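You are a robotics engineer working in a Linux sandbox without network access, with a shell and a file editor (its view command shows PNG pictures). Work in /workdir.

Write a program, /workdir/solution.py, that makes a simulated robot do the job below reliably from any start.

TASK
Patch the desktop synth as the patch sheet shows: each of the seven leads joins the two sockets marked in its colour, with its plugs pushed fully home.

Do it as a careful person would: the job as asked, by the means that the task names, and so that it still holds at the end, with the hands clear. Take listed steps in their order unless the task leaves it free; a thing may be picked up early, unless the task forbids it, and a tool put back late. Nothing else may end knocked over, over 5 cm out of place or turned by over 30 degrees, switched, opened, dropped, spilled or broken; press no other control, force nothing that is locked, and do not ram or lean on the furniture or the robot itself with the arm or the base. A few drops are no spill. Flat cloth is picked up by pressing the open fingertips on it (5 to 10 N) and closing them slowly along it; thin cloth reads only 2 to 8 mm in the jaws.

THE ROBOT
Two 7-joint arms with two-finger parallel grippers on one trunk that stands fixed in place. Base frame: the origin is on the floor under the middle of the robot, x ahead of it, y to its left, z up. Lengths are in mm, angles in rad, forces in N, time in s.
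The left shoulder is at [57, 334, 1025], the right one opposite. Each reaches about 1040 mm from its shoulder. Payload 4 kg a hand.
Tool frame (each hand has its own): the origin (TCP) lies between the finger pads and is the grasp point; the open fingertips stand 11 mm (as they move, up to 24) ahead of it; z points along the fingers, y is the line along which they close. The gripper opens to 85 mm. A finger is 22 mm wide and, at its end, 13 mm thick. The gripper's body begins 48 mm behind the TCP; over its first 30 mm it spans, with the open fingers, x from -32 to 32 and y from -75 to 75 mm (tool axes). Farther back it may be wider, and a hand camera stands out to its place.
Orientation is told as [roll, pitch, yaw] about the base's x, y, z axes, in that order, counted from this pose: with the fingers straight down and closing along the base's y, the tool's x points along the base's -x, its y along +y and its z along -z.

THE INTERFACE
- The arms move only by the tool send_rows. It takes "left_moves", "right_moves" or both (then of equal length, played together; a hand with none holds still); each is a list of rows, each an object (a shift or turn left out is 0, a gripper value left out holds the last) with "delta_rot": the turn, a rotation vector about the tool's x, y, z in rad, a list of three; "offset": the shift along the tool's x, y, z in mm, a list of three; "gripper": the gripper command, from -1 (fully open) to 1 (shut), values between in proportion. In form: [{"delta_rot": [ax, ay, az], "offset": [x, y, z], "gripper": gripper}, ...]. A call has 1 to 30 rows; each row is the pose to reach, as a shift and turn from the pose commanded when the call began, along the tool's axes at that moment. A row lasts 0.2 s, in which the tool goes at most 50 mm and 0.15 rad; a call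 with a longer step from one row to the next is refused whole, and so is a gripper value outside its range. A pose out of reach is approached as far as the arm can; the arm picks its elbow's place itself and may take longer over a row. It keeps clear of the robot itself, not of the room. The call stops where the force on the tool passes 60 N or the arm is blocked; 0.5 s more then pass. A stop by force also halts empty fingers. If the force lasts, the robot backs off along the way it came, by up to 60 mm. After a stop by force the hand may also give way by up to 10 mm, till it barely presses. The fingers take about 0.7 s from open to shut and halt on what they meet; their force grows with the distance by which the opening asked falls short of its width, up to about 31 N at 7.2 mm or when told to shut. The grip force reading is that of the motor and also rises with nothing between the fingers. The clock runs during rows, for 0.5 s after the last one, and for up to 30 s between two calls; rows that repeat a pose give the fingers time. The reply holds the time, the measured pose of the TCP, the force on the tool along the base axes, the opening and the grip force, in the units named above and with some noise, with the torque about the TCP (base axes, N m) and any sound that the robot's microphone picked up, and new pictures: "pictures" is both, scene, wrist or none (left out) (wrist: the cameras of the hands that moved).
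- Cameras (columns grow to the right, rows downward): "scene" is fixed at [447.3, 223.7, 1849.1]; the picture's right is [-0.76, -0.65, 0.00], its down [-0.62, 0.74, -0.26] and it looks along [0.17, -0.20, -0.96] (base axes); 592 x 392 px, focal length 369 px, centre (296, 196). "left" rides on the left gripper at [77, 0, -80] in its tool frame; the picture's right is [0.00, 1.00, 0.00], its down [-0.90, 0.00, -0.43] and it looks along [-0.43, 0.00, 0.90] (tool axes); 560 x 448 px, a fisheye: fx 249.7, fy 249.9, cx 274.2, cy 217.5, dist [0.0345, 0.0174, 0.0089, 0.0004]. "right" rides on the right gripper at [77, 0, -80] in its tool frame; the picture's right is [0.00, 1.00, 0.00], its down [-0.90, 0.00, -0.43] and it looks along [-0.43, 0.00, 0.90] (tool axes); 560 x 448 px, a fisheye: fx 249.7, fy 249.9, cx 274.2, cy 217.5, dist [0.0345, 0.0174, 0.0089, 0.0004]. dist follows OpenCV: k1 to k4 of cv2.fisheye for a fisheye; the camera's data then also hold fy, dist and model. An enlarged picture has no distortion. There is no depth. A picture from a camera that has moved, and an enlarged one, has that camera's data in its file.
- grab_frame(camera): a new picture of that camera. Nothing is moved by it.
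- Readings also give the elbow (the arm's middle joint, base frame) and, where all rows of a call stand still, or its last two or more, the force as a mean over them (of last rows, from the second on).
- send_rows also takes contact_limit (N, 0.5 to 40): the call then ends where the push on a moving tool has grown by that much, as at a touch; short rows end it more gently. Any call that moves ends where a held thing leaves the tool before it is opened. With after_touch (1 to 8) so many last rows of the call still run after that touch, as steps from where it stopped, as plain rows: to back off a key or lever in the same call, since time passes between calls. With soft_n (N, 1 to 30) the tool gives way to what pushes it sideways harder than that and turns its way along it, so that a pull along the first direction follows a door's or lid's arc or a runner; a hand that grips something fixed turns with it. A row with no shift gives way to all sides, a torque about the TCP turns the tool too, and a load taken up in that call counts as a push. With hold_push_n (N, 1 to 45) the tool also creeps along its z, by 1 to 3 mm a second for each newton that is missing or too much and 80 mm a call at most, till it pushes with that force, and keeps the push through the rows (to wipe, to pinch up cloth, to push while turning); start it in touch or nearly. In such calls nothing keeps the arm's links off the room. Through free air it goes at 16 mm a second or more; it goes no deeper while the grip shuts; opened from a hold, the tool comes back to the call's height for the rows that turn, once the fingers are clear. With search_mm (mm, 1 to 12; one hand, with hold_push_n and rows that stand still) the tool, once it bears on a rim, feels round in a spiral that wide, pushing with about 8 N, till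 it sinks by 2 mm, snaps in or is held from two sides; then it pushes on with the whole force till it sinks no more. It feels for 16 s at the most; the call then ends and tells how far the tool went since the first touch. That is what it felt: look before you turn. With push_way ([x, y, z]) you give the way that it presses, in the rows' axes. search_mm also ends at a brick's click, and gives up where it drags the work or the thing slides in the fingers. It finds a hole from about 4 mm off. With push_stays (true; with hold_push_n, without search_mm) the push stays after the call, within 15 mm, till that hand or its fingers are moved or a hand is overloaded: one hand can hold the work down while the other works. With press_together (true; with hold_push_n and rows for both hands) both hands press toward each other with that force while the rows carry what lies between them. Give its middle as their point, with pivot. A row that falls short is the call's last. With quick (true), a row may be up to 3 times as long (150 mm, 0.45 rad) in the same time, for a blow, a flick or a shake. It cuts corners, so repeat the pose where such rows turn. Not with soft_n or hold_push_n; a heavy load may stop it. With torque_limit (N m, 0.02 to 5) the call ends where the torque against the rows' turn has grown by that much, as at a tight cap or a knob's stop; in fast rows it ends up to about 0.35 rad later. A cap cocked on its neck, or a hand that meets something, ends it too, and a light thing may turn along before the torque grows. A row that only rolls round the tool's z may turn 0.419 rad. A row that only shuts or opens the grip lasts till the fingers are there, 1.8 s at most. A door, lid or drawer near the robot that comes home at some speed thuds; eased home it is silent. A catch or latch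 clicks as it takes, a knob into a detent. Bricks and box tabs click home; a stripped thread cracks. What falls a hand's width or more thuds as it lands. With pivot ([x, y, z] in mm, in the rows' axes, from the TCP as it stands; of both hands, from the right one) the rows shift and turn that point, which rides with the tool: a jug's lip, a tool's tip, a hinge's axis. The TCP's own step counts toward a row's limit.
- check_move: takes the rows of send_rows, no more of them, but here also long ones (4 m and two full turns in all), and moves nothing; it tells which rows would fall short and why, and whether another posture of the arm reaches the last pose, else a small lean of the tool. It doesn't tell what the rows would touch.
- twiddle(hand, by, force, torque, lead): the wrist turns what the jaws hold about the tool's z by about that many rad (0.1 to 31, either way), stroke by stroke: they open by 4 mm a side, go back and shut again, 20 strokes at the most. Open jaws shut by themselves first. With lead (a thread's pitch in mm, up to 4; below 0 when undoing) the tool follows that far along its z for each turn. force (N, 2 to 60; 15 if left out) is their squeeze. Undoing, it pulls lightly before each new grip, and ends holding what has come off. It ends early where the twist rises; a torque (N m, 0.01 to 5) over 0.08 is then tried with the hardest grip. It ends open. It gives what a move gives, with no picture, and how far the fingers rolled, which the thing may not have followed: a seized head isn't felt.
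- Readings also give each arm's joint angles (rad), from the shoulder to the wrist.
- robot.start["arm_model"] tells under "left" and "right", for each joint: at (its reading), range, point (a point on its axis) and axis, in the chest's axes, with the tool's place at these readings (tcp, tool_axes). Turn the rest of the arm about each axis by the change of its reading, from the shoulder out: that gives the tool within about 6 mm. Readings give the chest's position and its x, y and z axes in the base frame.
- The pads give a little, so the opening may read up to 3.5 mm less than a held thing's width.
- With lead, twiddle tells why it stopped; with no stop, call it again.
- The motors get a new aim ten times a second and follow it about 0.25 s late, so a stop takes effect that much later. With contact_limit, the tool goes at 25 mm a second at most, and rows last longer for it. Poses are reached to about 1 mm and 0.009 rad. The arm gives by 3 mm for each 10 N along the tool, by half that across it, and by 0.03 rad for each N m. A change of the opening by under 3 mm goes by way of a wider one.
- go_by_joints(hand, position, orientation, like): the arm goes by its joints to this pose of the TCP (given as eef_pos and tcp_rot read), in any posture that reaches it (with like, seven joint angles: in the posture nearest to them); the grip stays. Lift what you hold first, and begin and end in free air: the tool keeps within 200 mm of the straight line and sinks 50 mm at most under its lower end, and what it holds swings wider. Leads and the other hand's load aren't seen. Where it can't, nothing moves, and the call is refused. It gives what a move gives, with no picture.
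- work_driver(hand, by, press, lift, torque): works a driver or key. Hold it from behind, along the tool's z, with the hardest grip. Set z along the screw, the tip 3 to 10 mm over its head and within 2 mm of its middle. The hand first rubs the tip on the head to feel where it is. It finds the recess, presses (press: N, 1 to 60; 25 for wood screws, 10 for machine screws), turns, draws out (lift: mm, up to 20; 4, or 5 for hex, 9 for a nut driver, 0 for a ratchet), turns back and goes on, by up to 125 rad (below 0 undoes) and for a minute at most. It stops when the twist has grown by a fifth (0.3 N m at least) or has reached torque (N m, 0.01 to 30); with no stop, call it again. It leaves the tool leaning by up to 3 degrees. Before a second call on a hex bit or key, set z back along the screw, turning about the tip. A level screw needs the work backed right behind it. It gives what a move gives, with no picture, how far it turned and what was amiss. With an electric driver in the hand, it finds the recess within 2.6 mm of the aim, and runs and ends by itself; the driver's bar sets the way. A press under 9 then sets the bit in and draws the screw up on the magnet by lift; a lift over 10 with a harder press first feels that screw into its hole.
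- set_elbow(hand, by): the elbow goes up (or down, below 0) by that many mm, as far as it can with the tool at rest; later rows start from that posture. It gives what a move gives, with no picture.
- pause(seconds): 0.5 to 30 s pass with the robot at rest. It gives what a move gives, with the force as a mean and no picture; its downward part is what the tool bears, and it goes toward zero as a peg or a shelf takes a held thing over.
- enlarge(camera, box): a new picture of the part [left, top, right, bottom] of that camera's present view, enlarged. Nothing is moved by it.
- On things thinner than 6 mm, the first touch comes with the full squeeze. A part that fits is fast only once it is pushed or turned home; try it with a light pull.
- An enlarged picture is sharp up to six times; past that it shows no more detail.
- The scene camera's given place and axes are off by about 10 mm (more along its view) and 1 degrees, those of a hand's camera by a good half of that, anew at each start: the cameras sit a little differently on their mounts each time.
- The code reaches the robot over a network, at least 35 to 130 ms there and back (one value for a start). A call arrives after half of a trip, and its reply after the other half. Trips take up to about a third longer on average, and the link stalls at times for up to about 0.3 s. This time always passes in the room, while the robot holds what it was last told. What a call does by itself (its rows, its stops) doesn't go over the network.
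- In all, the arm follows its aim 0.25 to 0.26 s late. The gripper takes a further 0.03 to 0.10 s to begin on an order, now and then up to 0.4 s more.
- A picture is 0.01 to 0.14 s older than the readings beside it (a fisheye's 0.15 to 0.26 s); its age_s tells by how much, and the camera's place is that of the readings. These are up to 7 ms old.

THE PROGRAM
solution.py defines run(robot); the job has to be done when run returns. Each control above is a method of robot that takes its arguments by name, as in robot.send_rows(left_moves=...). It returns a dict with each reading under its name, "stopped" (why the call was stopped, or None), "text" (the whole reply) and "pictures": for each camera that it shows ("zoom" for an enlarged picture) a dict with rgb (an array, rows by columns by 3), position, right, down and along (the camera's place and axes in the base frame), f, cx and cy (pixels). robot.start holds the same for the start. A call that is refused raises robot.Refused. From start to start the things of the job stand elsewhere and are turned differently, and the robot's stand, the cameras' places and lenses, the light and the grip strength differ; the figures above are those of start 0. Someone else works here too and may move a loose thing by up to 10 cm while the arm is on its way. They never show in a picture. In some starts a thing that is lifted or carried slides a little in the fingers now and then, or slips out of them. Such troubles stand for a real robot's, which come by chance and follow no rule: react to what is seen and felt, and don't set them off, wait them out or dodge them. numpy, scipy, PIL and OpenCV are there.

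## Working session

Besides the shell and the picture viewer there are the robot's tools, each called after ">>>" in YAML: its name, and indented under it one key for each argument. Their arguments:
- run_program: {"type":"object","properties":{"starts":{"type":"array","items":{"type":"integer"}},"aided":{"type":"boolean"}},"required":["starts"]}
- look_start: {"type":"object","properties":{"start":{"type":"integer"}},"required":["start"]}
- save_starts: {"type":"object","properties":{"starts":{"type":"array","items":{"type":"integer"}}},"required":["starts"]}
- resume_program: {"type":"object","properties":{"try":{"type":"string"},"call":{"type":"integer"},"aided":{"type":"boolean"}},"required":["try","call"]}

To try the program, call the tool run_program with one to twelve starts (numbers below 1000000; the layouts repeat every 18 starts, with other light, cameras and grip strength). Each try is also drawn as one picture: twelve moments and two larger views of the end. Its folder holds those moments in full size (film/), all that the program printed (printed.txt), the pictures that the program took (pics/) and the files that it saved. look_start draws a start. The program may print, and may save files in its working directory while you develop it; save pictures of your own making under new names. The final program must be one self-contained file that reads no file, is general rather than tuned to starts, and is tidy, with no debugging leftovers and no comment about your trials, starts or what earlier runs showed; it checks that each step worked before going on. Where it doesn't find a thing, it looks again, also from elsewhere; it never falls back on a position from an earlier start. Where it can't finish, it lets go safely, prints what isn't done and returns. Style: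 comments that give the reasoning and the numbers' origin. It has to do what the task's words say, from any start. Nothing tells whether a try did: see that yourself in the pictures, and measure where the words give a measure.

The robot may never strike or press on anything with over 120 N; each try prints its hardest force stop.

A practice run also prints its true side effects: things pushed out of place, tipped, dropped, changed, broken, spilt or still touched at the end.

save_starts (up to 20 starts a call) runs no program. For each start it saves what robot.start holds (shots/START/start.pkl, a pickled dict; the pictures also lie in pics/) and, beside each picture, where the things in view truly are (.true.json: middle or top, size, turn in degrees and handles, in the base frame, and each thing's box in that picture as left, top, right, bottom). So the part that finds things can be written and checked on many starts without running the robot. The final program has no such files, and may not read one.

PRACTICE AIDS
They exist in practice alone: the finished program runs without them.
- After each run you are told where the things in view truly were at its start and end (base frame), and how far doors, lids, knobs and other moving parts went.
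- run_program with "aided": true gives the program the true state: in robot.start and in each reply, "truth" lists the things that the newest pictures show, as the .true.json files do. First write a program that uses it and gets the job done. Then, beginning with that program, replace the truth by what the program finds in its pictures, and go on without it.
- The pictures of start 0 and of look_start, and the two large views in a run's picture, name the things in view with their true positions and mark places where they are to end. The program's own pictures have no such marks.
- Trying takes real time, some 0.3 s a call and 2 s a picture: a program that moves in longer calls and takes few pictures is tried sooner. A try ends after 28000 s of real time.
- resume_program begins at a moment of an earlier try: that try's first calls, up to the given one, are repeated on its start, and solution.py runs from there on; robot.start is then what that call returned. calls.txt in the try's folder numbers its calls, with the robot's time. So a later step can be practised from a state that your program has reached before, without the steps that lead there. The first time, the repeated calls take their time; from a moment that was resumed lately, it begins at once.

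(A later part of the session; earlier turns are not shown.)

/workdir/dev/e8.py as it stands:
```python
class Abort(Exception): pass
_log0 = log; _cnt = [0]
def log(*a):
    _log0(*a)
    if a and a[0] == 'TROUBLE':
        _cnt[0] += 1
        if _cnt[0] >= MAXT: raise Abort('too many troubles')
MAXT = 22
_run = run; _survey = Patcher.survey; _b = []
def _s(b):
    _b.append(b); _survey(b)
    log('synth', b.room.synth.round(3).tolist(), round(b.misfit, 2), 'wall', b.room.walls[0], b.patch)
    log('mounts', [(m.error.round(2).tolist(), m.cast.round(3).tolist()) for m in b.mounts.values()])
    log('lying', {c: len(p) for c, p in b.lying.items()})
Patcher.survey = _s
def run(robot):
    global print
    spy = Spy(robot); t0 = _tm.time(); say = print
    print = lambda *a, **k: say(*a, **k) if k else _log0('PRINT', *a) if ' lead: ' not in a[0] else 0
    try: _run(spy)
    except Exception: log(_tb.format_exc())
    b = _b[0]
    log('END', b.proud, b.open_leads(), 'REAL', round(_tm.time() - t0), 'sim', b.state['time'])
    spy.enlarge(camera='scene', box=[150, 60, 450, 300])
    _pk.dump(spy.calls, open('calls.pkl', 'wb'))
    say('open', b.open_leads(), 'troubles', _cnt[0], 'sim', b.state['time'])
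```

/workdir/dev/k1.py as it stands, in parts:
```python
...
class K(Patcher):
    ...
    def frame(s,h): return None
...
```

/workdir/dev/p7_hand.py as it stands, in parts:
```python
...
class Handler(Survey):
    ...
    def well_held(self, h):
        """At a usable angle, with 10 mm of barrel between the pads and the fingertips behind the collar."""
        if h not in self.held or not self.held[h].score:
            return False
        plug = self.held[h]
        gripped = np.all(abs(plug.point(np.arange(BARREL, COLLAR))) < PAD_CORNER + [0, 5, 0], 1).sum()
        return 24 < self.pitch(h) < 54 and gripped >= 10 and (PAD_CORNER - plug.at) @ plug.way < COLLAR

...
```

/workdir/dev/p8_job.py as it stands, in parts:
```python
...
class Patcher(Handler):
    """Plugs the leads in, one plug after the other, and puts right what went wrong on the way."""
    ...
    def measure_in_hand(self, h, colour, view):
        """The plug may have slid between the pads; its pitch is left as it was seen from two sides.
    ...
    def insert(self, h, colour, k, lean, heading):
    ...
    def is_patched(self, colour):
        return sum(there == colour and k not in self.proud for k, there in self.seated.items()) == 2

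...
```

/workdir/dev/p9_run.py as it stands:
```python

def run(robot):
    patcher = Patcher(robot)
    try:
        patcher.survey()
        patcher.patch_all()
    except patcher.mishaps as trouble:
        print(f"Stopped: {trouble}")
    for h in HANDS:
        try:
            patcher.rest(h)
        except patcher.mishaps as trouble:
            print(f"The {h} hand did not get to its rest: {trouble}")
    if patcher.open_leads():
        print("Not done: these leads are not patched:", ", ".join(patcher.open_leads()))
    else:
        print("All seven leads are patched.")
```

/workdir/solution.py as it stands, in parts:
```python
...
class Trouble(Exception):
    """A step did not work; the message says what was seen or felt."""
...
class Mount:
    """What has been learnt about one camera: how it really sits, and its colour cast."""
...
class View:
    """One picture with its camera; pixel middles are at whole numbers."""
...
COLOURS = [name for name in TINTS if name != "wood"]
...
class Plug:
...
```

```bash
cd /workdir; cat > dev/e14.py <<'EOF'
# first four leads only; third lead: hold of the last plug is given up; fourth lead: the last pin misses once (dev only)
_F = {'n': -1, 'done': set(), 'leads': []}
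_pl = Patcher.patch_lead
def _lead(b, colour):
    if colour not in _F['leads']: _F['leads'].append(colour)
    _F['n'] = _F['leads'].index(colour); _pl(b, colour)
Patcher.patch_lead = _lead
_enter = Patcher.enter
def _en(b, h, aim, heading):
    global TOUCHES
    if len(b.held) == 1 and _F['n'] in (2, 3) and _F['n'] not in _F['done']:
        _F['done'].add(_F['n']); log('INJECT', _F['n'], h)
        if _F['n'] == 2:
            b.held[h].score = 0.0; raise Trouble('injected: hold given up')
        keep, TOUCHES = TOUCHES, ((-8, 0), (8, 0))
        try: return _enter(b, h, aim, heading)
        finally: TOUCHES = keep
    return _enter(b, h, aim, heading)
Patcher.enter = _en
_order = Patcher.lead_order
def _lo(b):
    _F['order'] = _order(b)[:4]; return _F['order']
Patcher.lead_order = _lo
Patcher.open_leads = lambda b: [c for c in _F.get('order', COLOURS) if not b.is_patched(c)]
EOF
grep -n "measure_in_hand" dev/k1.py; sed -i 's/def measure_in_hand(s,\(.*\)): *pass/def measure_in_hand(s,\1): return 1.0/' dev/k1.py; grep -n "measure_in_hand" dev/k1.py; dev/b.sh p7_hand.py p8_job.py p9_run.py dbg.py e8.py; python dev/k1.py 0 | tail -8
cat > dev/t50.py <<'EOF'
import sys,os,pickle,json; sys.path.insert(0,'/workdir'); os.chdir('/tmp')
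import solution as S
from solution import *
S.log=lambda *a: print(*a); S.truth=lambda *a:''
def load(path,err,cast):
    d=json.load(open(path+'.json')); d['rgb']=cv2.imread(path+'.png')[...,::-1].copy(); m=Mount(); m.error=np.array(err); m.cast=np.array(cast); return View(d,m)
import time
for o in [o for o in pickle.load(open('/workdir/dev/ins2.pkl','rb')) if len(o['touches'])==4 or len(o['touches'])==8]:
    b=Patcher.__new__(Patcher); a=np.radians(o['pitch']); way=np.array([np.sin(a),0,np.cos(a)]); frame=np.array([way,np.cross([0,1,0],way),[0,1,0]])
    b.held={o['h']:Plug(o['old'],way,1.0)}; t=time.time()
    s=b.measure_in_hand(o['h'],o['lead'],load(o['pic'][:-4],*o['mount']))
    print('   =>',frame@(b.held[o['h']].at-o['old']),'true dist %.1f'%(o['e'][0]+o['slide'][1]),b.well_held(o['h']),round(time.time()-t,1))
EOF
python dev/t50.py
```

```text
55:    def measure_in_hand(s,*a): pass
55:    def measure_in_hand(s,*a): return 1.0
0 [ 700. -156.] t 828 [] []
     yl:38/-40 yr:38/40 gl:39/-40 gr:38/47 wl:39/-43 wr:39/44 pl:40/-47 pr:40/43 rl:39/-43 rr:39/39 ol:38/-47 or:39/44 bl:39/-45 br:38/37
     {'back_off': -0.66, 'bring_to_lane': -1.71, 'carry': 0.27, 'grip': -1.6, 'leave': 0.23, 'nudge': 0.22, 'pick': -1.6, 'release_to_dangle': -1.33, 'take': 0.28}
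  in hand left [15.5, -0.0, 35.7] 40 -> [([1.1, -6.2, 0.4], 0.76), ([1.1, -6.3, 0.5], 0.71), ([1.1, -6.3, 0.4], 0.76), ([1.1, -6.3, 0.4], 0.76), ([4.7, -5.3, 0.5], 0.71)] 2 
   => [ 0.4 -3.3  0.5] true dist -5.2 True 1.1
  in hand left [12.5, 0.0, 37.5] 38 -> [([1.5, -9.4, 0.1], 0.74), ([1.1, -8.7, 0.2], 0.8), ([1.5, -9.4, 0.1], 0.74), ([0.5, 1.9, 0.3], 0.54), ([0.5, 2.0, 0.3], 0.46)] 1 
   => [ 0.2 -4.7  0.2] true dist -5.0 True 0.8
  in hand left [18.7, -0.0, 36.7] 41 -> [([4.9, -8.0, -2.0], 0.66), ([2.7, -14.1, -2.4], 0.97), ([5.0, -8.2, -2.0], 0.66), ([5.0, -8.2, -2.0], 0.66), ([5.1, -8.3, -2.0], 0.66)] 1 
   => [ 1.3 -7.9 -2.1] true dist -6.9 True 0.8
  in hand left [18.1, -0.0, 38.2] 38 -> [([0.2, -6.9, 0.6], 0.86), ([0.5, -7.7, 0.7], 0.74), ([0.3, -7.2, 0.6], 0.86), ([3.2, -8.4, 0.7], 0.73), ([0.5, -7.5, 0.6], 0.8)] 0 
   => [-0.6 -3.7  0.4] true dist -5.5 True 0.8
  in hand right [19.2, 0.0, 34.2] 39 -> [([2.1, -1.9, -0.0], 0.86), ([-4.9, -4.3, -0.0], 0.73), ([2.3, -5.0, 0.1], 0.89), ([2.1, -1.9, -0.0], 0.86), ([2.1, -1.9, -0.0], 0.86)] 2 
   => [ 1.8 -2.5  0.1] true dist -3.6 True 0.6
  in hand left [18.4, -0.0, 35.9] 41 -> [([1.8, -12.7, 0.7], 1.0), ([1.8, -12.7, 0.7], 1.0), ([1.8, -12.7, 0.7], 1.0), ([1.9, -0.7, 1.0], 0.67), ([1.9, -0.7, 1.0], 0.67)] 0 
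   => [ 0.7 -7.1  0.7] true dist -10.0 True 0.7
  in hand right [19.8, 0.0, 31.0] 38 -> [([0.7, 5.2, -0.6], 0.41), ([-7.0, 3.4, 0.7], 0.41), ([1.3, -3.3, 1.6], 0.59), ([-5.7, 12.1, -0.2], 0.55), ([4.6, -2.9, 1.5], 0.59)] 2 
   => [ 0.8 -1.5  1.5] true dist -5.0 True 0.8
  in hand left [17.5, -0.0, 36.0] 41 -> [([2.5, -12.5, -0.1], 1.0), ([2.5, -12.5, -0.1], 1.0), ([2.5, -12.5, -0.1], 1.0), ([2.2, -6.4, 0.2], 0.5), ([1.5, 7.8, 0.4], 0.57)] 1 
   => [ 1.5 -7.  -0. ] true dist -7.7 True 0.8
  in hand left [14.1, 0.0, 40.0] 38 -> [([-5.2, 1.4, -0.1], 0.65), ([-4.7, -2.3, 0.1], 0.77), ([0.1, -6.3, 0.1], 0.91), ([0.1, -6.2, 0.1], 0.91), ([6.8, -5.7, 0.2], 0.58)] 3 
   => [-0.8 -3.2  0. ] true dist -5.3 True 0.7
  in hand right [14.9, 0.0, 37.4] 33 -> [([2.0, -8.8, 0.1], 0.86), ([2.1, -8.9, 0.1], 0.86), ([2.0, -8.8, 0.1], 0.86), ([-0.3, 2.9, 0.4], 0.62), ([-0.2, 2.8, 0.4], 0.67)] 1 
   => [ 0.7 -4.8  0.1] true dist -6.8 True 0.9
  in hand right [15.0, 0.0, 36.9] 35 -> [([6.4, -9.0, 1.6], 0.71), ([0.236, -0.893, -1.363], 0.36), ([4.4, -8.0, 1.6], 0.69), ([4.5, -8.2, 1.5], 0.69), ([9.3, -9.6, 1.7], 0.97)] 4 
   => [ 7.6 -5.2  1.5] true dist -6.6 False 0.8
```

```bash
cd /workdir; dev/b.sh p7_hand.py p8_job.py p9_run.py dbg.py e14.py e8.py
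```

```text
(no output)
```

>>> run_program:
  starts: [301,319,337,355,373,309,327,316,334,314,317,321]
  aided: true

```text
start 301: the program ran to its end; ended at 1754 s after 842 calls; force stops 0; side effects: none; picture: runs/025_start301/film.png
truly, at the start (base frame, mm): red synth lead middle [676.0, 163.0, 743.0]; red synth plug middle [576.0, 157.0, 747.0], turned -119.0 degrees; red synth plug middle [583.0, 201.0, 747.0], turned 94.0 degrees; yellow synth lead middle [603.0, -248.0, 754.0]; yellow synth plug middle [576.0, -195.0, 747.0], turned 104.0 degrees; yellow synth plug middle [620.0, -192.0, 747.0], turned 54.0 degrees; white synth lead middle [817.0, -449.0, 743.0]; white synth plug middle [722.0, -480.0, 747.0], turned -119.0 degrees; white synth plug middle [717.0, -436.0, 747.0], turned 135.0 degrees; green synth lead middle [649.0, -318.0, 745.0]; green synth plug middle [576.0, -301.0, 747.0], turned -97.0 degrees; green synth plug middle [575.0, -257.0, 747.0], turned 92.0 degrees; blue synth lead middle [786.0, 298.0, 743.0]; blue synth plug middle [701.0, 245.0, 747.0], turned -91.0 degrees; blue synth plug middle [687.0, 286.0, 747.0], turned 127.0 degrees; orange synth lead middle [696.0, -499.0, 743.0]
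truly, at the end (base frame, mm): red synth lead middle [676.0, 163.0, 743.0]; red synth plug middle [576.0, 157.0, 747.0], turned -119.0 degrees; red synth plug middle [583.0, 201.0, 747.0], turned 94.0 degrees; yellow synth lead middle [689.0, -83.0, 832.0]; yellow synth plug middle [651.0, -92.0, 803.0], turned 55.0 degrees; yellow synth plug middle [711.0, -21.0, 803.0], turned -12.0 degrees; white synth lead middle [703.0, -125.0, 872.0]; white synth plug middle [704.0, -61.0, 803.0], turned -137.0 degrees; white synth plug middle [643.0, -131.0, 803.0], turned 93.0 degrees; green synth lead middle [716.0, -79.0, 842.0]; green synth plug middle [696.0, -100.0, 803.0], turned 72.0 degrees; green synth plug middle [658.0, -52.0, 803.0], turned -102.0 degrees; blue synth lead middle [786.0, 298.0, 743.0]; blue synth plug middle [701.0, 245.0, 747.0], turned -91.0 degrees; blue synth plug middle [687.0, 286.0, 747.0], turned 127.0 degrees; orange synth lead middle [696.0, -498.0, 743.0]
open ['purple'] troubles 22 sim 1753.2

start 319: the program ran to its end; ended at 1019 s after 509 calls; force stops 0; side effects: none; picture: runs/025_start319/film.png
truly, at the start (base frame, mm): red synth lead middle [676.0, 163.0, 743.0]; red synth plug middle [576.0, 157.0, 747.0], turned -119.0 degrees; red synth plug middle [583.0, 201.0, 747.0], turned 94.0 degrees; yellow synth lead middle [603.0, -248.0, 754.0]; yellow synth plug middle [576.0, -195.0, 747.0], turned 104.0 degrees; yellow synth plug middle [620.0, -192.0, 747.0], turned 54.0 degrees; white synth lead middle [817.0, -449.0, 743.0]; white synth plug middle [722.0, -480.0, 747.0], turned -119.0 degrees; white synth plug middle [717.0, -436.0, 747.0], turned 135.0 degrees; green synth lead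 middle [649.0, -318.0, 745.0]; green synth plug middle [576.0, -301.0, 747.0], turned -97.0 degrees; green synth plug middle [575.0, -257.0, 747.0], turned 92.0 degrees; blue synth lead middle [786.0, 298.0, 743.0]; blue synth plug middle [701.0, 245.0, 747.0], turned -91.0 degrees; blue synth plug middle [687.0, 286.0, 747.0], turned 127.0 degrees; orange synth lead middle [696.0, -499.0, 743.0]
truly, at the end (base frame, mm): red synth lead middle [676.0, 163.0, 743.0]; red synth plug middle [576.0, 157.0, 747.0], turned -119.0 degrees; red synth plug middle [583.0, 201.0, 747.0], turned 94.0 degrees; yellow synth lead middle [732.0, -113.0, 827.0]; yellow synth plug middle [698.0, -131.0, 803.0], turned 64.0 degrees; yellow synth plug middle [738.0, -48.0, 803.0], turned 59.0 degrees; white synth lead middle [724.0, -134.0, 897.0]; white synth plug middle [741.0, -87.0, 803.0], turned -122.0 degrees; white synth plug middle [701.0, -171.0, 803.0], turned 109.0 degrees; green synth lead middle [757.0, -103.0, 839.0]; green synth plug middle [744.0, -127.0, 803.0], turned 88.0 degrees; green synth plug middle [695.0, -91.0, 803.0], turned -89.0 degrees; blue synth lead middle [786.0, 298.0, 743.0]; blue synth plug middle [701.0, 245.0, 747.0], turned -91.0 degrees; blue synth plug middle [687.0, 286.0, 747.0], turned 127.0 degrees; orange synth lead middle [696.0, -497.0, 743.0]
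open [] troubles 3 sim 1018.8

start 337: the program ran to its end; ended at 1340 s after 648 calls; force stops 0; side effects: none; picture: runs/025_start337/film.png
truly, at the start (base frame, mm): red synth lead middle [676.0, 163.0, 743.0]; red synth plug middle [576.0, 157.0, 747.0], turned -119.0 degrees; red synth plug middle [583.0, 201.0, 747.0], turned 94.0 degrees; yellow synth lead middle [603.0, -248.0, 754.0]; yellow synth plug middle [576.0, -195.0, 747.0], turned 104.0 degrees; yellow synth plug middle [620.0, -192.0, 747.0], turned 54.0 degrees; white synth lead middle [817.0, -449.0, 743.0]; white synth plug middle [722.0, -480.0, 747.0], turned -119.0 degrees; white synth plug middle [717.0, -436.0, 747.0], turned 135.0 degrees; green synth lead middle [649.0, -318.0, 745.0]; green synth plug middle [576.0, -301.0, 747.0], turned -97.0 degrees; green synth plug middle [575.0, -257.0, 747.0], turned 92.0 degrees; blue synth lead middle [786.0, 298.0, 743.0]; blue synth plug middle [701.0, 245.0, 747.0], turned -91.0 degrees; blue synth plug middle [687.0, 286.0, 747.0], turned 127.0 degrees; orange synth lead middle [696.0, -499.0, 743.0]
truly, at the end (base frame, mm): red synth lead middle [676.0, 163.0, 743.0]; red synth plug middle [576.0, 157.0, 747.0], turned -119.0 degrees; red synth plug middle [583.0, 201.0, 747.0], turned 94.0 degrees; yellow synth lead middle [733.0, -108.0, 831.0]; yellow synth plug middle [697.0, -131.0, 803.0], turned 66.0 degrees; yellow synth plug middle [737.0, -48.0, 803.0], turned 60.0 degrees; white synth lead middle [728.0, -137.0, 893.0]; white synth plug middle [740.0, -88.0, 803.0], turned -173.0 degrees; white synth plug middle [701.0, -171.0, 803.0], turned 156.0 degrees; green synth lead middle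 [758.0, -98.0, 841.0]; green synth plug middle [743.0, -128.0, 803.0], turned 72.0 degrees; green synth plug middle [694.0, -92.0, 803.0], turned -93.0 degrees; blue synth lead middle [786.0, 298.0, 743.0]; blue synth plug middle [701.0, 245.0, 747.0], turned -91.0 degrees; blue synth plug middle [687.0, 286.0, 747.0], turned 127.0 degrees; orange synth lead middle [696.0, -497.0, 743.0]
open [] troubles 6 sim 1339.6

start 355: the program ran to its end; ended at 1142 s after 583 calls; force stops 0; side effects: none; picture: runs/025_start355/film.png
truly, at the start (base frame, mm): red synth lead middle [676.0, 163.0, 743.0]; red synth plug middle [576.0, 157.0, 747.0], turned -119.0 degrees; red synth plug middle [583.0, 201.0, 747.0], turned 94.0 degrees; yellow synth lead middle [603.0, -248.0, 754.0]; yellow synth plug middle [576.0, -195.0, 747.0], turned 104.0 degrees; yellow synth plug middle [620.0, -192.0, 747.0], turned 54.0 degrees; white synth lead middle [817.0, -449.0, 743.0]; white synth plug middle [722.0, -480.0, 747.0], turned -119.0 degrees; white synth plug middle [717.0, -436.0, 747.0], turned 135.0 degrees; green synth lead middle [649.0, -318.0, 745.0]; green synth plug middle [576.0, -301.0, 747.0], turned -97.0 degrees; green synth plug middle [575.0, -257.0, 747.0], turned 92.0 degrees; blue synth lead middle [786.0, 298.0, 743.0]; blue synth plug middle [701.0, 245.0, 747.0], turned -91.0 degrees; blue synth plug middle [687.0, 286.0, 747.0], turned 127.0 degrees; orange synth lead middle [696.0, -499.0, 743.0]
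truly, at the end (base frame, mm): red synth lead middle [676.0, 163.0, 743.0]; red synth plug middle [576.0, 157.0, 747.0], turned -119.0 degrees; red synth plug middle [583.0, 201.0, 747.0], turned 94.0 degrees; yellow synth lead middle [731.0, -108.0, 823.0]; yellow synth plug middle [697.0, -131.0, 803.0], turned 64.0 degrees; yellow synth plug middle [736.0, -47.0, 803.0], turned 19.0 degrees; white synth lead middle [725.0, -136.0, 897.0]; white synth plug middle [739.0, -87.0, 803.0], turned -118.0 degrees; white synth plug middle [700.0, -171.0, 803.0], turned 111.0 degrees; green synth lead middle [750.0, -113.0, 826.0]; green synth plug middle [743.0, -127.0, 803.0], turned 64.0 degrees; green synth plug middle [693.0, -91.0, 803.0], turned 98.0 degrees; blue synth lead middle [786.0, 298.0, 743.0]; blue synth plug middle [701.0, 245.0, 747.0], turned -91.0 degrees; blue synth plug middle [687.0, 286.0, 747.0], turned 127.0 degrees; orange synth lead middle [696.0, -497.0, 743.0]
open [] troubles 6 sim 1142.1

start 373: the program ran to its end; ended at 2712 s after 1273 calls; force stops 2, the hardest at 60 N; side effects: none; picture: runs/025_start373/film.png
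truly, at the start (base frame, mm): red synth lead middle [676.0, 163.0, 743.0]; red synth plug middle [576.0, 157.0, 747.0], turned -119.0 degrees; red synth plug middle [583.0, 201.0, 747.0], turned 94.0 degrees; yellow synth lead middle [603.0, -248.0, 754.0]; yellow synth plug middle [576.0, -195.0, 747.0], turned 104.0 degrees; yellow synth plug middle [620.0, -192.0, 747.0], turned 54.0 degrees; white synth lead middle [817.0, -449.0, 743.0]; white synth plug middle [722.0, -480.0, 747.0], turned -119.0 degrees; white synth plug middle [717.0, -436.0, 747.0], turned 135.0 degrees; green synth lead middle [649.0, -318.0, 745.0]; green synth plug middle [576.0, -301.0, 747.0], turned -97.0 degrees; green synth plug middle [575.0, -257.0, 747.0], turned 92.0 degrees; blue synth lead middle [786.0, 298.0, 743.0]; blue synth plug middle [701.0, 245.0, 747.0], turned -91.0 degrees; blue synth plug middle [687.0, 286.0, 747.0], turned 127.0 degrees; orange synth lead middle [696.0, -499.0, 743.0]
truly, at the end (base frame, mm): red synth lead middle [676.0, 163.0, 743.0]; red synth plug middle [576.0, 157.0, 747.0], turned -119.0 degrees; red synth plug middle [583.0, 201.0, 747.0], turned 94.0 degrees; yellow synth lead middle [735.0, -100.0, 827.0]; yellow synth plug middle [708.0, -119.0, 803.0], turned 75.0 degrees; yellow synth plug middle [753.0, -38.0, 803.0], turned 9.0 degrees; white synth lead middle [671.0, -153.0, 793.0]; white synth plug middle [722.0, -86.0, 803.0], turned 171.0 degrees; white synth plug middle [740.0, -164.0, 802.0], turned -125.0 degrees; green synth lead middle [763.0, -82.0, 857.0]; green synth plug middle [755.0, -118.0, 803.0], turned 81.0 degrees; green synth plug middle [708.0, -79.0, 803.0], turned -152.0 degrees; blue synth lead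 middle [786.0, 298.0, 743.0]; blue synth plug middle [701.0, 245.0, 747.0], turned -91.0 degrees; blue synth plug middle [687.0, 286.0, 747.0], turned 127.0 degrees; orange synth lead middle [696.0, -497.0, 743.0]
open ['white'] troubles 22 sim 2711.1

start 309: the program ran to its end; ended at 946 s after 455 calls; force stops 0; side effects: none; picture: runs/025_start309/film.png
truly, at the start (base frame, mm): red synth lead middle [725.0, 284.0, 743.0]; red synth plug middle [632.0, 248.0, 747.0], turned -101.0 degrees; red synth plug middle [625.0, 291.0, 747.0], turned 112.0 degrees; yellow synth lead middle [581.0, -10.0, 743.0]; yellow synth plug middle [548.0, 84.0, 747.0], turned 172.0 degrees; yellow synth plug middle [592.0, 89.0, 747.0], turned 66.0 degrees; white synth lead middle [716.0, -326.0, 747.0]; white synth plug middle [628.0, -363.0, 747.0], turned -67.0 degrees; white synth plug middle [623.0, -322.0, 749.0], turned -74.0 degrees; green synth lead middle [654.0, -250.0, 744.0]; green synth plug middle [571.0, -237.0, 747.0], turned -102.0 degrees; green synth plug middle [572.0, -193.0, 747.0], turned 95.0 degrees; blue synth lead middle [755.0, 350.0, 743.0]; blue synth plug middle [658.0, 373.0, 747.0], turned -136.0 degrees; blue synth plug middle [677.0, 412.0, 747.0], turned 82.0 degrees; orange synth lead middle [674.0, -441.0, 743.0]
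truly, at the end (base frame, mm): red synth lead middle [725.0, 284.0, 743.0]; red synth plug middle [632.0, 248.0, 747.0], turned -101.0 degrees; red synth plug middle [625.0, 291.0, 747.0], turned 112.0 degrees; yellow synth lead middle [734.0, -3.0, 860.0]; yellow synth plug middle [727.0, 46.0, 803.0], turned -123.0 degrees; yellow synth plug middle [685.0, -36.0, 803.0], turned 129.0 degrees; white synth lead middle [742.0, -51.0, 878.0]; white synth plug middle [687.0, -76.0, 803.0], turned -53.0 degrees; white synth plug middle [729.0, 6.0, 803.0], turned 39.0 degrees; green synth lead middle [740.0, -12.0, 836.0]; green synth plug middle [731.0, -34.0, 803.0], turned 93.0 degrees; green synth plug middle [683.0, 4.0, 803.0], turned -95.0 degrees; blue synth lead middle [755.0, 350.0, 743.0]; blue synth plug middle [658.0, 373.0, 747.0], turned -136.0 degrees; blue synth plug middle [677.0, 412.0, 747.0], turned 82.0 degrees; orange synth lead middle [674.0, -441.0, 743.0]
open [] troubles 2 sim 945.6

start 327: the program ran to its end; ended at 952 s after 473 calls; force stops 0; side effects: none; picture: runs/025_start327/film.png
truly, at the start (base frame, mm): red synth lead middle [725.0, 284.0, 743.0]; red synth plug middle [632.0, 248.0, 747.0], turned -101.0 degrees; red synth plug middle [625.0, 291.0, 747.0], turned 112.0 degrees; yellow synth lead middle [581.0, -10.0, 743.0]; yellow synth plug middle [548.0, 84.0, 747.0], turned 172.0 degrees; yellow synth plug middle [592.0, 89.0, 747.0], turned 66.0 degrees; white synth lead middle [716.0, -326.0, 747.0]; white synth plug middle [628.0, -363.0, 747.0], turned -67.0 degrees; white synth plug middle [623.0, -322.0, 749.0], turned -74.0 degrees; green synth lead middle [654.0, -250.0, 744.0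]; green synth plug middle [571.0, -237.0, 747.0], turned -102.0 degrees; green synth plug middle [572.0, -193.0, 747.0], turned 95.0 degrees; blue synth lead middle [755.0, 350.0, 743.0]; blue synth plug middle [658.0, 373.0, 747.0], turned -136.0 degrees; blue synth plug middle [677.0, 412.0, 747.0], turned 82.0 degrees; orange synth lead middle [674.0, -441.0, 743.0]
truly, at the end (base frame, mm): red synth lead middle [725.0, 284.0, 743.0]; red synth plug middle [632.0, 248.0, 747.0], turned -101.0 degrees; red synth plug middle [625.0, 291.0, 747.0], turned 112.0 degrees; yellow synth lead middle [736.0, -3.0, 856.0]; yellow synth plug middle [727.0, 46.0, 803.0], turned -124.0 degrees; yellow synth plug middle [685.0, -36.0, 803.0], turned 130.0 degrees; white synth lead middle [746.0, -52.0, 868.0]; white synth plug middle [687.0, -76.0, 803.0], turned -51.0 degrees; white synth plug middle [729.0, 6.0, 803.0], turned 38.0 degrees; green synth lead middle [744.0, -12.0, 838.0]; green synth plug middle [731.0, -34.0, 803.0], turned 103.0 degrees; green synth plug middle [683.0, 4.0, 803.0], turned -84.0 degrees; blue synth lead middle [755.0, 350.0, 743.0]; blue synth plug middle [658.0, 373.0, 747.0], turned -136.0 degrees; blue synth plug middle [677.0, 412.0, 747.0], turned 82.0 degrees; orange synth lead middle [674.0, -441.0, 743.0]
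open [] troubles 2 sim 952.3

start 316: the program ran to its end; ended at 1014 s after 494 calls; force stops 0; side effects: none; picture: runs/025_start316/film.png
truly, at the start (base frame, mm): red synth lead middle [835.0, 269.0, 743.0]; red synth plug middle [739.0, 240.0, 747.0], turned -95.0 degrees; red synth plug middle [736.0, 283.0, 747.0], turned 108.0 degrees; yellow synth lead middle [543.0, -78.0, 743.0]; yellow synth plug middle [562.0, 20.0, 747.0], turned 141.0 degrees; yellow synth plug middle [602.0, 3.0, 747.0], turned 35.0 degrees; white synth lead middle [731.0, -394.0, 743.0]; white synth plug middle [631.0, -399.0, 747.0], turned -122.0 degrees; white synth plug middle [639.0, -355.0, 747.0], turned 118.0 degrees; green synth lead middle [663.0, -255.0, 744.0]; green synth plug middle [574.0, -229.0, 747.0], turned -121.0 degrees; green synth plug middle [587.0, -187.0, 747.0], turned 80.0 degrees; blue synth lead middle [743.0, 360.0, 743.0]; blue synth plug middle [648.0, 390.0, 747.0], turned -140.0 degrees; blue synth plug middle [670.0, 428.0, 747.0], turned 78.0 degrees; orange synth lead middle [764.0, -477.0, 743.0]
truly, at the end (base frame, mm): red synth lead middle [835.0, 269.0, 743.0]; red synth plug middle [739.0, 240.0, 747.0], turned -95.0 degrees; red synth plug middle [736.0, 283.0, 747.0], turned 108.0 degrees; yellow synth lead middle [735.0, -4.0, 842.0]; yellow synth plug middle [740.0, 55.0, 803.0], turned -134.0 degrees; yellow synth plug middle [690.0, -23.0, 803.0], turned 133.0 degrees; white synth lead middle [747.0, -38.0, 854.0]; white synth plug middle [688.0, -63.0, 803.0], turned 127.0 degrees; white synth plug middle [738.0, 15.0, 803.0], turned -92.0 degrees; green synth lead middle [732.0, 11.0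, 838.0]; green synth plug middle [736.0, -25.0, 803.0], turned 113.0 degrees; green synth plug middle [692.0, 17.0, 803.0], turned -82.0 degrees; blue synth lead middle [743.0, 360.0, 743.0]; blue synth plug middle [648.0, 390.0, 747.0], turned -140.0 degrees; blue synth plug middle [670.0, 428.0, 747.0], turned 78.0 degrees; orange synth lead middle [704.0, -168.0, 900.0]
open [] troubles 5 sim 1013.5

start 334: the program ran to its end; ended at 977 s after 482 calls; force stops 0; side effects: none; picture: runs/025_start334/film.png
truly, at the start (base frame, mm): red synth lead middle [835.0, 269.0, 743.0]; red synth plug middle [739.0, 240.0, 747.0], turned -95.0 degrees; red synth plug middle [736.0, 283.0, 747.0], turned 108.0 degrees; yellow synth lead middle [543.0, -78.0, 743.0]; yellow synth plug middle [562.0, 20.0, 747.0], turned 141.0 degrees; yellow synth plug middle [602.0, 3.0, 747.0], turned 35.0 degrees; white synth lead middle [731.0, -394.0, 743.0]; white synth plug middle [631.0, -399.0, 747.0], turned -122.0 degrees; white synth plug middle [639.0, -355.0, 747.0], turned 118.0 degrees; green synth lead middle [663.0, -255.0, 744.0]; green synth plug middle [574.0, -229.0, 747.0], turned -121.0 degrees; green synth plug middle [587.0, -187.0, 747.0], turned 80.0 degrees; blue synth lead middle [743.0, 360.0, 743.0]; blue synth plug middle [648.0, 390.0, 747.0], turned -140.0 degrees; blue synth plug middle [670.0, 428.0, 747.0], turned 78.0 degrees; orange synth lead middle [764.0, -477.0, 743.0]
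truly, at the end (base frame, mm): red synth lead middle [835.0, 269.0, 743.0]; red synth plug middle [739.0, 240.0, 747.0], turned -95.0 degrees; red synth plug middle [736.0, 283.0, 747.0], turned 108.0 degrees; yellow synth lead middle [736.0, -1.0, 843.0]; yellow synth plug middle [739.0, 55.0, 803.0], turned -123.0 degrees; yellow synth plug middle [689.0, -23.0, 803.0], turned 131.0 degrees; white synth lead middle [748.0, -34.0, 857.0]; white synth plug middle [688.0, -63.0, 803.0], turned 137.0 degrees; white synth plug middle [737.0, 15.0, 803.0], turned -54.0 degrees; green synth lead middle [736.0, 11.0, 834.0]; green synth plug middle [735.0, -25.0, 803.0], turned 110.0 degrees; green synth plug middle [691.0, 17.0, 803.0], turned -83.0 degrees; blue synth lead middle [743.0, 360.0, 743.0]; blue synth plug middle [648.0, 390.0, 747.0], turned -140.0 degrees; blue synth plug middle [670.0, 428.0, 747.0], turned 78.0 degrees; orange synth lead middle [703.0, -166.0, 900.0]
open [] troubles 2 sim 977.0

start 314: the program ran to its end; ended at 983 s after 475 calls; force stops 0; side effects: none; picture: runs/025_start314/film.png
truly, at the start (base frame, mm): red synth lead middle [748.0, 287.0, 743.0]; red synth plug middle [652.0, 260.0, 747.0], turned -107.0 degrees; red synth plug middle [650.0, 304.0, 747.0], turned 106.0 degrees; yellow synth lead middle [559.0, -24.0, 743.0]; yellow synth plug middle [556.0, 76.0, 747.0], turned 154.0 degrees; yellow synth plug middle [599.0, 68.0, 747.0], turned 48.0 degrees; white synth lead middle [689.0, -353.0, 745.0]; white synth plug middle [598.0, -395.0, 747.0], turned 103.0 degrees; white synth plug middle [589.0, -358.0, 747.0], turned 97.0 degrees; green synth lead middle [665.0, -322.0,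 743.0]; green synth plug middle [566.0, -303.0, 747.0], turned -121.0 degrees; green synth plug middle [584.0, -263.0, 747.0], turned 85.0 degrees; blue synth lead middle [777.0, 442.0, 743.0]; blue synth plug middle [689.0, 395.0, 747.0], turned -95.0 degrees; blue synth plug middle [677.0, 438.0, 747.0], turned 123.0 degrees; orange synth lead middle [771.0, -476.0, 743.0]
truly, at the end (base frame, mm): red synth lead middle [748.0, 287.0, 743.0]; red synth plug middle [652.0, 260.0, 747.0], turned -107.0 degrees; red synth plug middle [650.0, 304.0, 747.0], turned 106.0 degrees; yellow synth lead middle [723.0, 11.0, 826.0]; yellow synth plug middle [714.0, 59.0, 803.0], turned -111.0 degrees; yellow synth plug middle [668.0, -21.0, 803.0], turned 128.0 degrees; white synth lead middle [721.0, -36.0, 849.0]; white synth plug middle [668.0, -61.0, 803.0], turned 130.0 degrees; white synth plug middle [714.0, 19.0, 803.0], turned -64.0 degrees; green synth lead middle [724.0, 26.0, 859.0]; green synth plug middle [715.0, -21.0, 803.0], turned 119.0 degrees; green synth plug middle [668.0, 19.0, 803.0], turned -56.0 degrees; blue synth lead middle [777.0, 442.0, 743.0]; blue synth plug middle [689.0, 395.0, 747.0], turned -95.0 degrees; blue synth plug middle [677.0, 438.0, 747.0], turned 123.0 degrees; orange synth lead middle [771.0, -476.0, 743.0]
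open [] troubles 2 sim 983.1

start 317: the program ran to its end; ended at 1164 s after 557 calls; force stops 0; side effects: none; picture: runs/025_start317/film.png
truly, at the start (base frame, mm): red synth lead middle [688.0, 308.0, 743.0]; red synth plug middle [588.0, 303.0, 747.0], turned -120.0 degrees; red synth plug middle [596.0, 347.0, 747.0], turned 94.0 degrees; yellow synth lead middle [585.0, 22.0, 743.0]; yellow synth plug middle [555.0, 118.0, 747.0], turned 169.0 degrees; yellow synth plug middle [599.0, 122.0, 747.0], turned 63.0 degrees; white synth lead middle [751.0, -298.0, 743.0]; white synth plug middle [662.0, -344.0, 747.0], turned -97.0 degrees; white synth plug middle [651.0, -301.0, 747.0], turned 143.0 degrees; green synth lead middle [736.0, -230.0, 743.0]; green synth plug middle [640.0, -258.0, 747.0], turned -109.0 degrees; green synth plug middle [637.0, -214.0, 747.0], turned 132.0 degrees; blue synth lead middle [807.0, 446.0, 743.0]; blue synth plug middle [719.0, 399.0, 747.0], turned -95.0 degrees; blue synth plug middle [708.0, 441.0, 747.0], turned 123.0 degrees; orange synth lead middle [689.0, -391.0, 743.0]
truly, at the end (base frame, mm): red synth lead middle [688.0, 308.0, 743.0]; red synth plug middle [588.0, 303.0, 747.0], turned -120.0 degrees; red synth plug middle [596.0, 347.0, 747.0], turned 94.0 degrees; yellow synth lead middle [721.0, 47.0, 837.0]; yellow synth plug middle [714.0, 97.0, 803.0], turned -130.0 degrees; yellow synth plug middle [666.0, 18.0, 803.0], turned 123.0 degrees; white synth lead middle [716.0, -8.0, 849.0]; white synth plug middle [713.0, 57.0, 803.0], turned -125.0 degrees; white synth plug middle [665.0, -21.0, 803.0], turned 139.0 degrees; green synth lead middle [718.0, 58.0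, 865.0]; green synth plug middle [712.0, 17.0, 803.0], turned 127.0 degrees; green synth plug middle [667.0, 59.0, 803.0], turned -132.0 degrees; blue synth lead middle [683.0, -65.0, 895.0]; blue synth plug middle [710.0, -63.0, 803.0], turned -128.0 degrees; blue synth plug middle [663.0, -102.0, 803.0], turned 127.0 degrees; orange synth lead middle [689.0, -391.0, 743.0]
open [] troubles 4 sim 1163.5

start 321: the program ran to its end; ended at 975 s after 490 calls; force stops 0; side effects: none; picture: runs/025_start321/film.png
truly, at the start (base frame, mm): red synth lead middle [809.0, 391.0, 743.0]; red synth plug middle [722.0, 342.0, 747.0], turned -91.0 degrees; red synth plug middle [710.0, 383.0, 747.0], turned 114.0 degrees; yellow synth lead middle [572.0, 42.0, 743.0]; yellow synth plug middle [555.0, 140.0, 747.0], turned 162.0 degrees; yellow synth plug middle [599.0, 138.0, 747.0], turned 56.0 degrees; white synth lead middle [692.0, -253.0, 743.0]; white synth plug middle [598.0, -289.0, 747.0], turned -104.0 degrees; white synth plug middle [592.0, -245.0, 747.0], turned 136.0 degrees; green synth lead middle [683.0, -174.0, 743.0]; green synth plug middle [587.0, -202.0, 747.0], turned -108.0 degrees; green synth plug middle [584.0, -159.0, 747.0], turned 132.0 degrees; blue synth lead middle [670.0, 412.0, 743.0]; blue synth plug middle [573.0, 386.0, 747.0], turned -112.0 degrees; blue synth plug middle [572.0, 430.0, 747.0], turned 109.0 degrees; orange synth lead middle [728.0, -358.0, 743.0]
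truly, at the end (base frame, mm): red synth lead middle [809.0, 391.0, 743.0]; red synth plug middle [722.0, 342.0, 747.0], turned -91.0 degrees; red synth plug middle [710.0, 383.0, 747.0], turned 114.0 degrees; yellow synth lead middle [718.0, 112.0, 822.0]; yellow synth plug middle [719.0, 159.0, 803.0], turned -129.0 degrees; yellow synth plug middle [673.0, 79.0, 803.0], turned 126.0 degrees; white synth lead middle [725.0, 63.0, 847.0]; white synth plug middle [673.0, 39.0, 803.0], turned 124.0 degrees; white synth plug middle [719.0, 119.0, 803.0], turned -57.0 degrees; green synth lead middle [726.0, 120.0, 856.0]; green synth plug middle [719.0, 79.0, 803.0], turned 127.0 degrees; green synth plug middle [673.0, 119.0, 803.0], turned -125.0 degrees; blue synth lead middle [670.0, 412.0, 743.0]; blue synth plug middle [573.0, 386.0, 747.0], turned -112.0 degrees; blue synth plug middle [572.0, 430.0, 747.0], turned 109.0 degrees; orange synth lead middle [691.0, -63.0, 899.0]
open [] troubles 2 sim 974.5
```

```bash
cd /workdir; ls; ls runs | tail -15; md5sum solution.py dev/sol024.py; wc -l dev/p*.py
```

```text
__pycache__
dev
log.txt
pics
runs
shots
solution.py
start0
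v
024_start7008
024_start8017
024_start9008
025_start301
025_start309
025_start314
025_start316
025_start317
025_start319
025_start321
025_start327
025_start334
025_start337
025_start355
025_start373
23eca04266a80496ea96543b3bf8fa4f  solution.py
3df23f19f2f6fce4b48084bf70e7f849  dev/sol024.py
    13 dev/p0_head.py
    68 dev/p1_base.py
   140 dev/p2_arm.py
   160 dev/p3_view.py
   233 dev/p4_plug.py
    61 dev/p4b_sheet.py
   263 dev/p5_move.py
   204 dev/p6_survey.py
   473 dev/p7_hand.py
   325 dev/p7_job.py
   325 dev/p7_old.py
   461 dev/p8_job.py
    17 dev/p9_run.py
     9 dev/pc.py
     5 dev/pl.py
  2757 total
```

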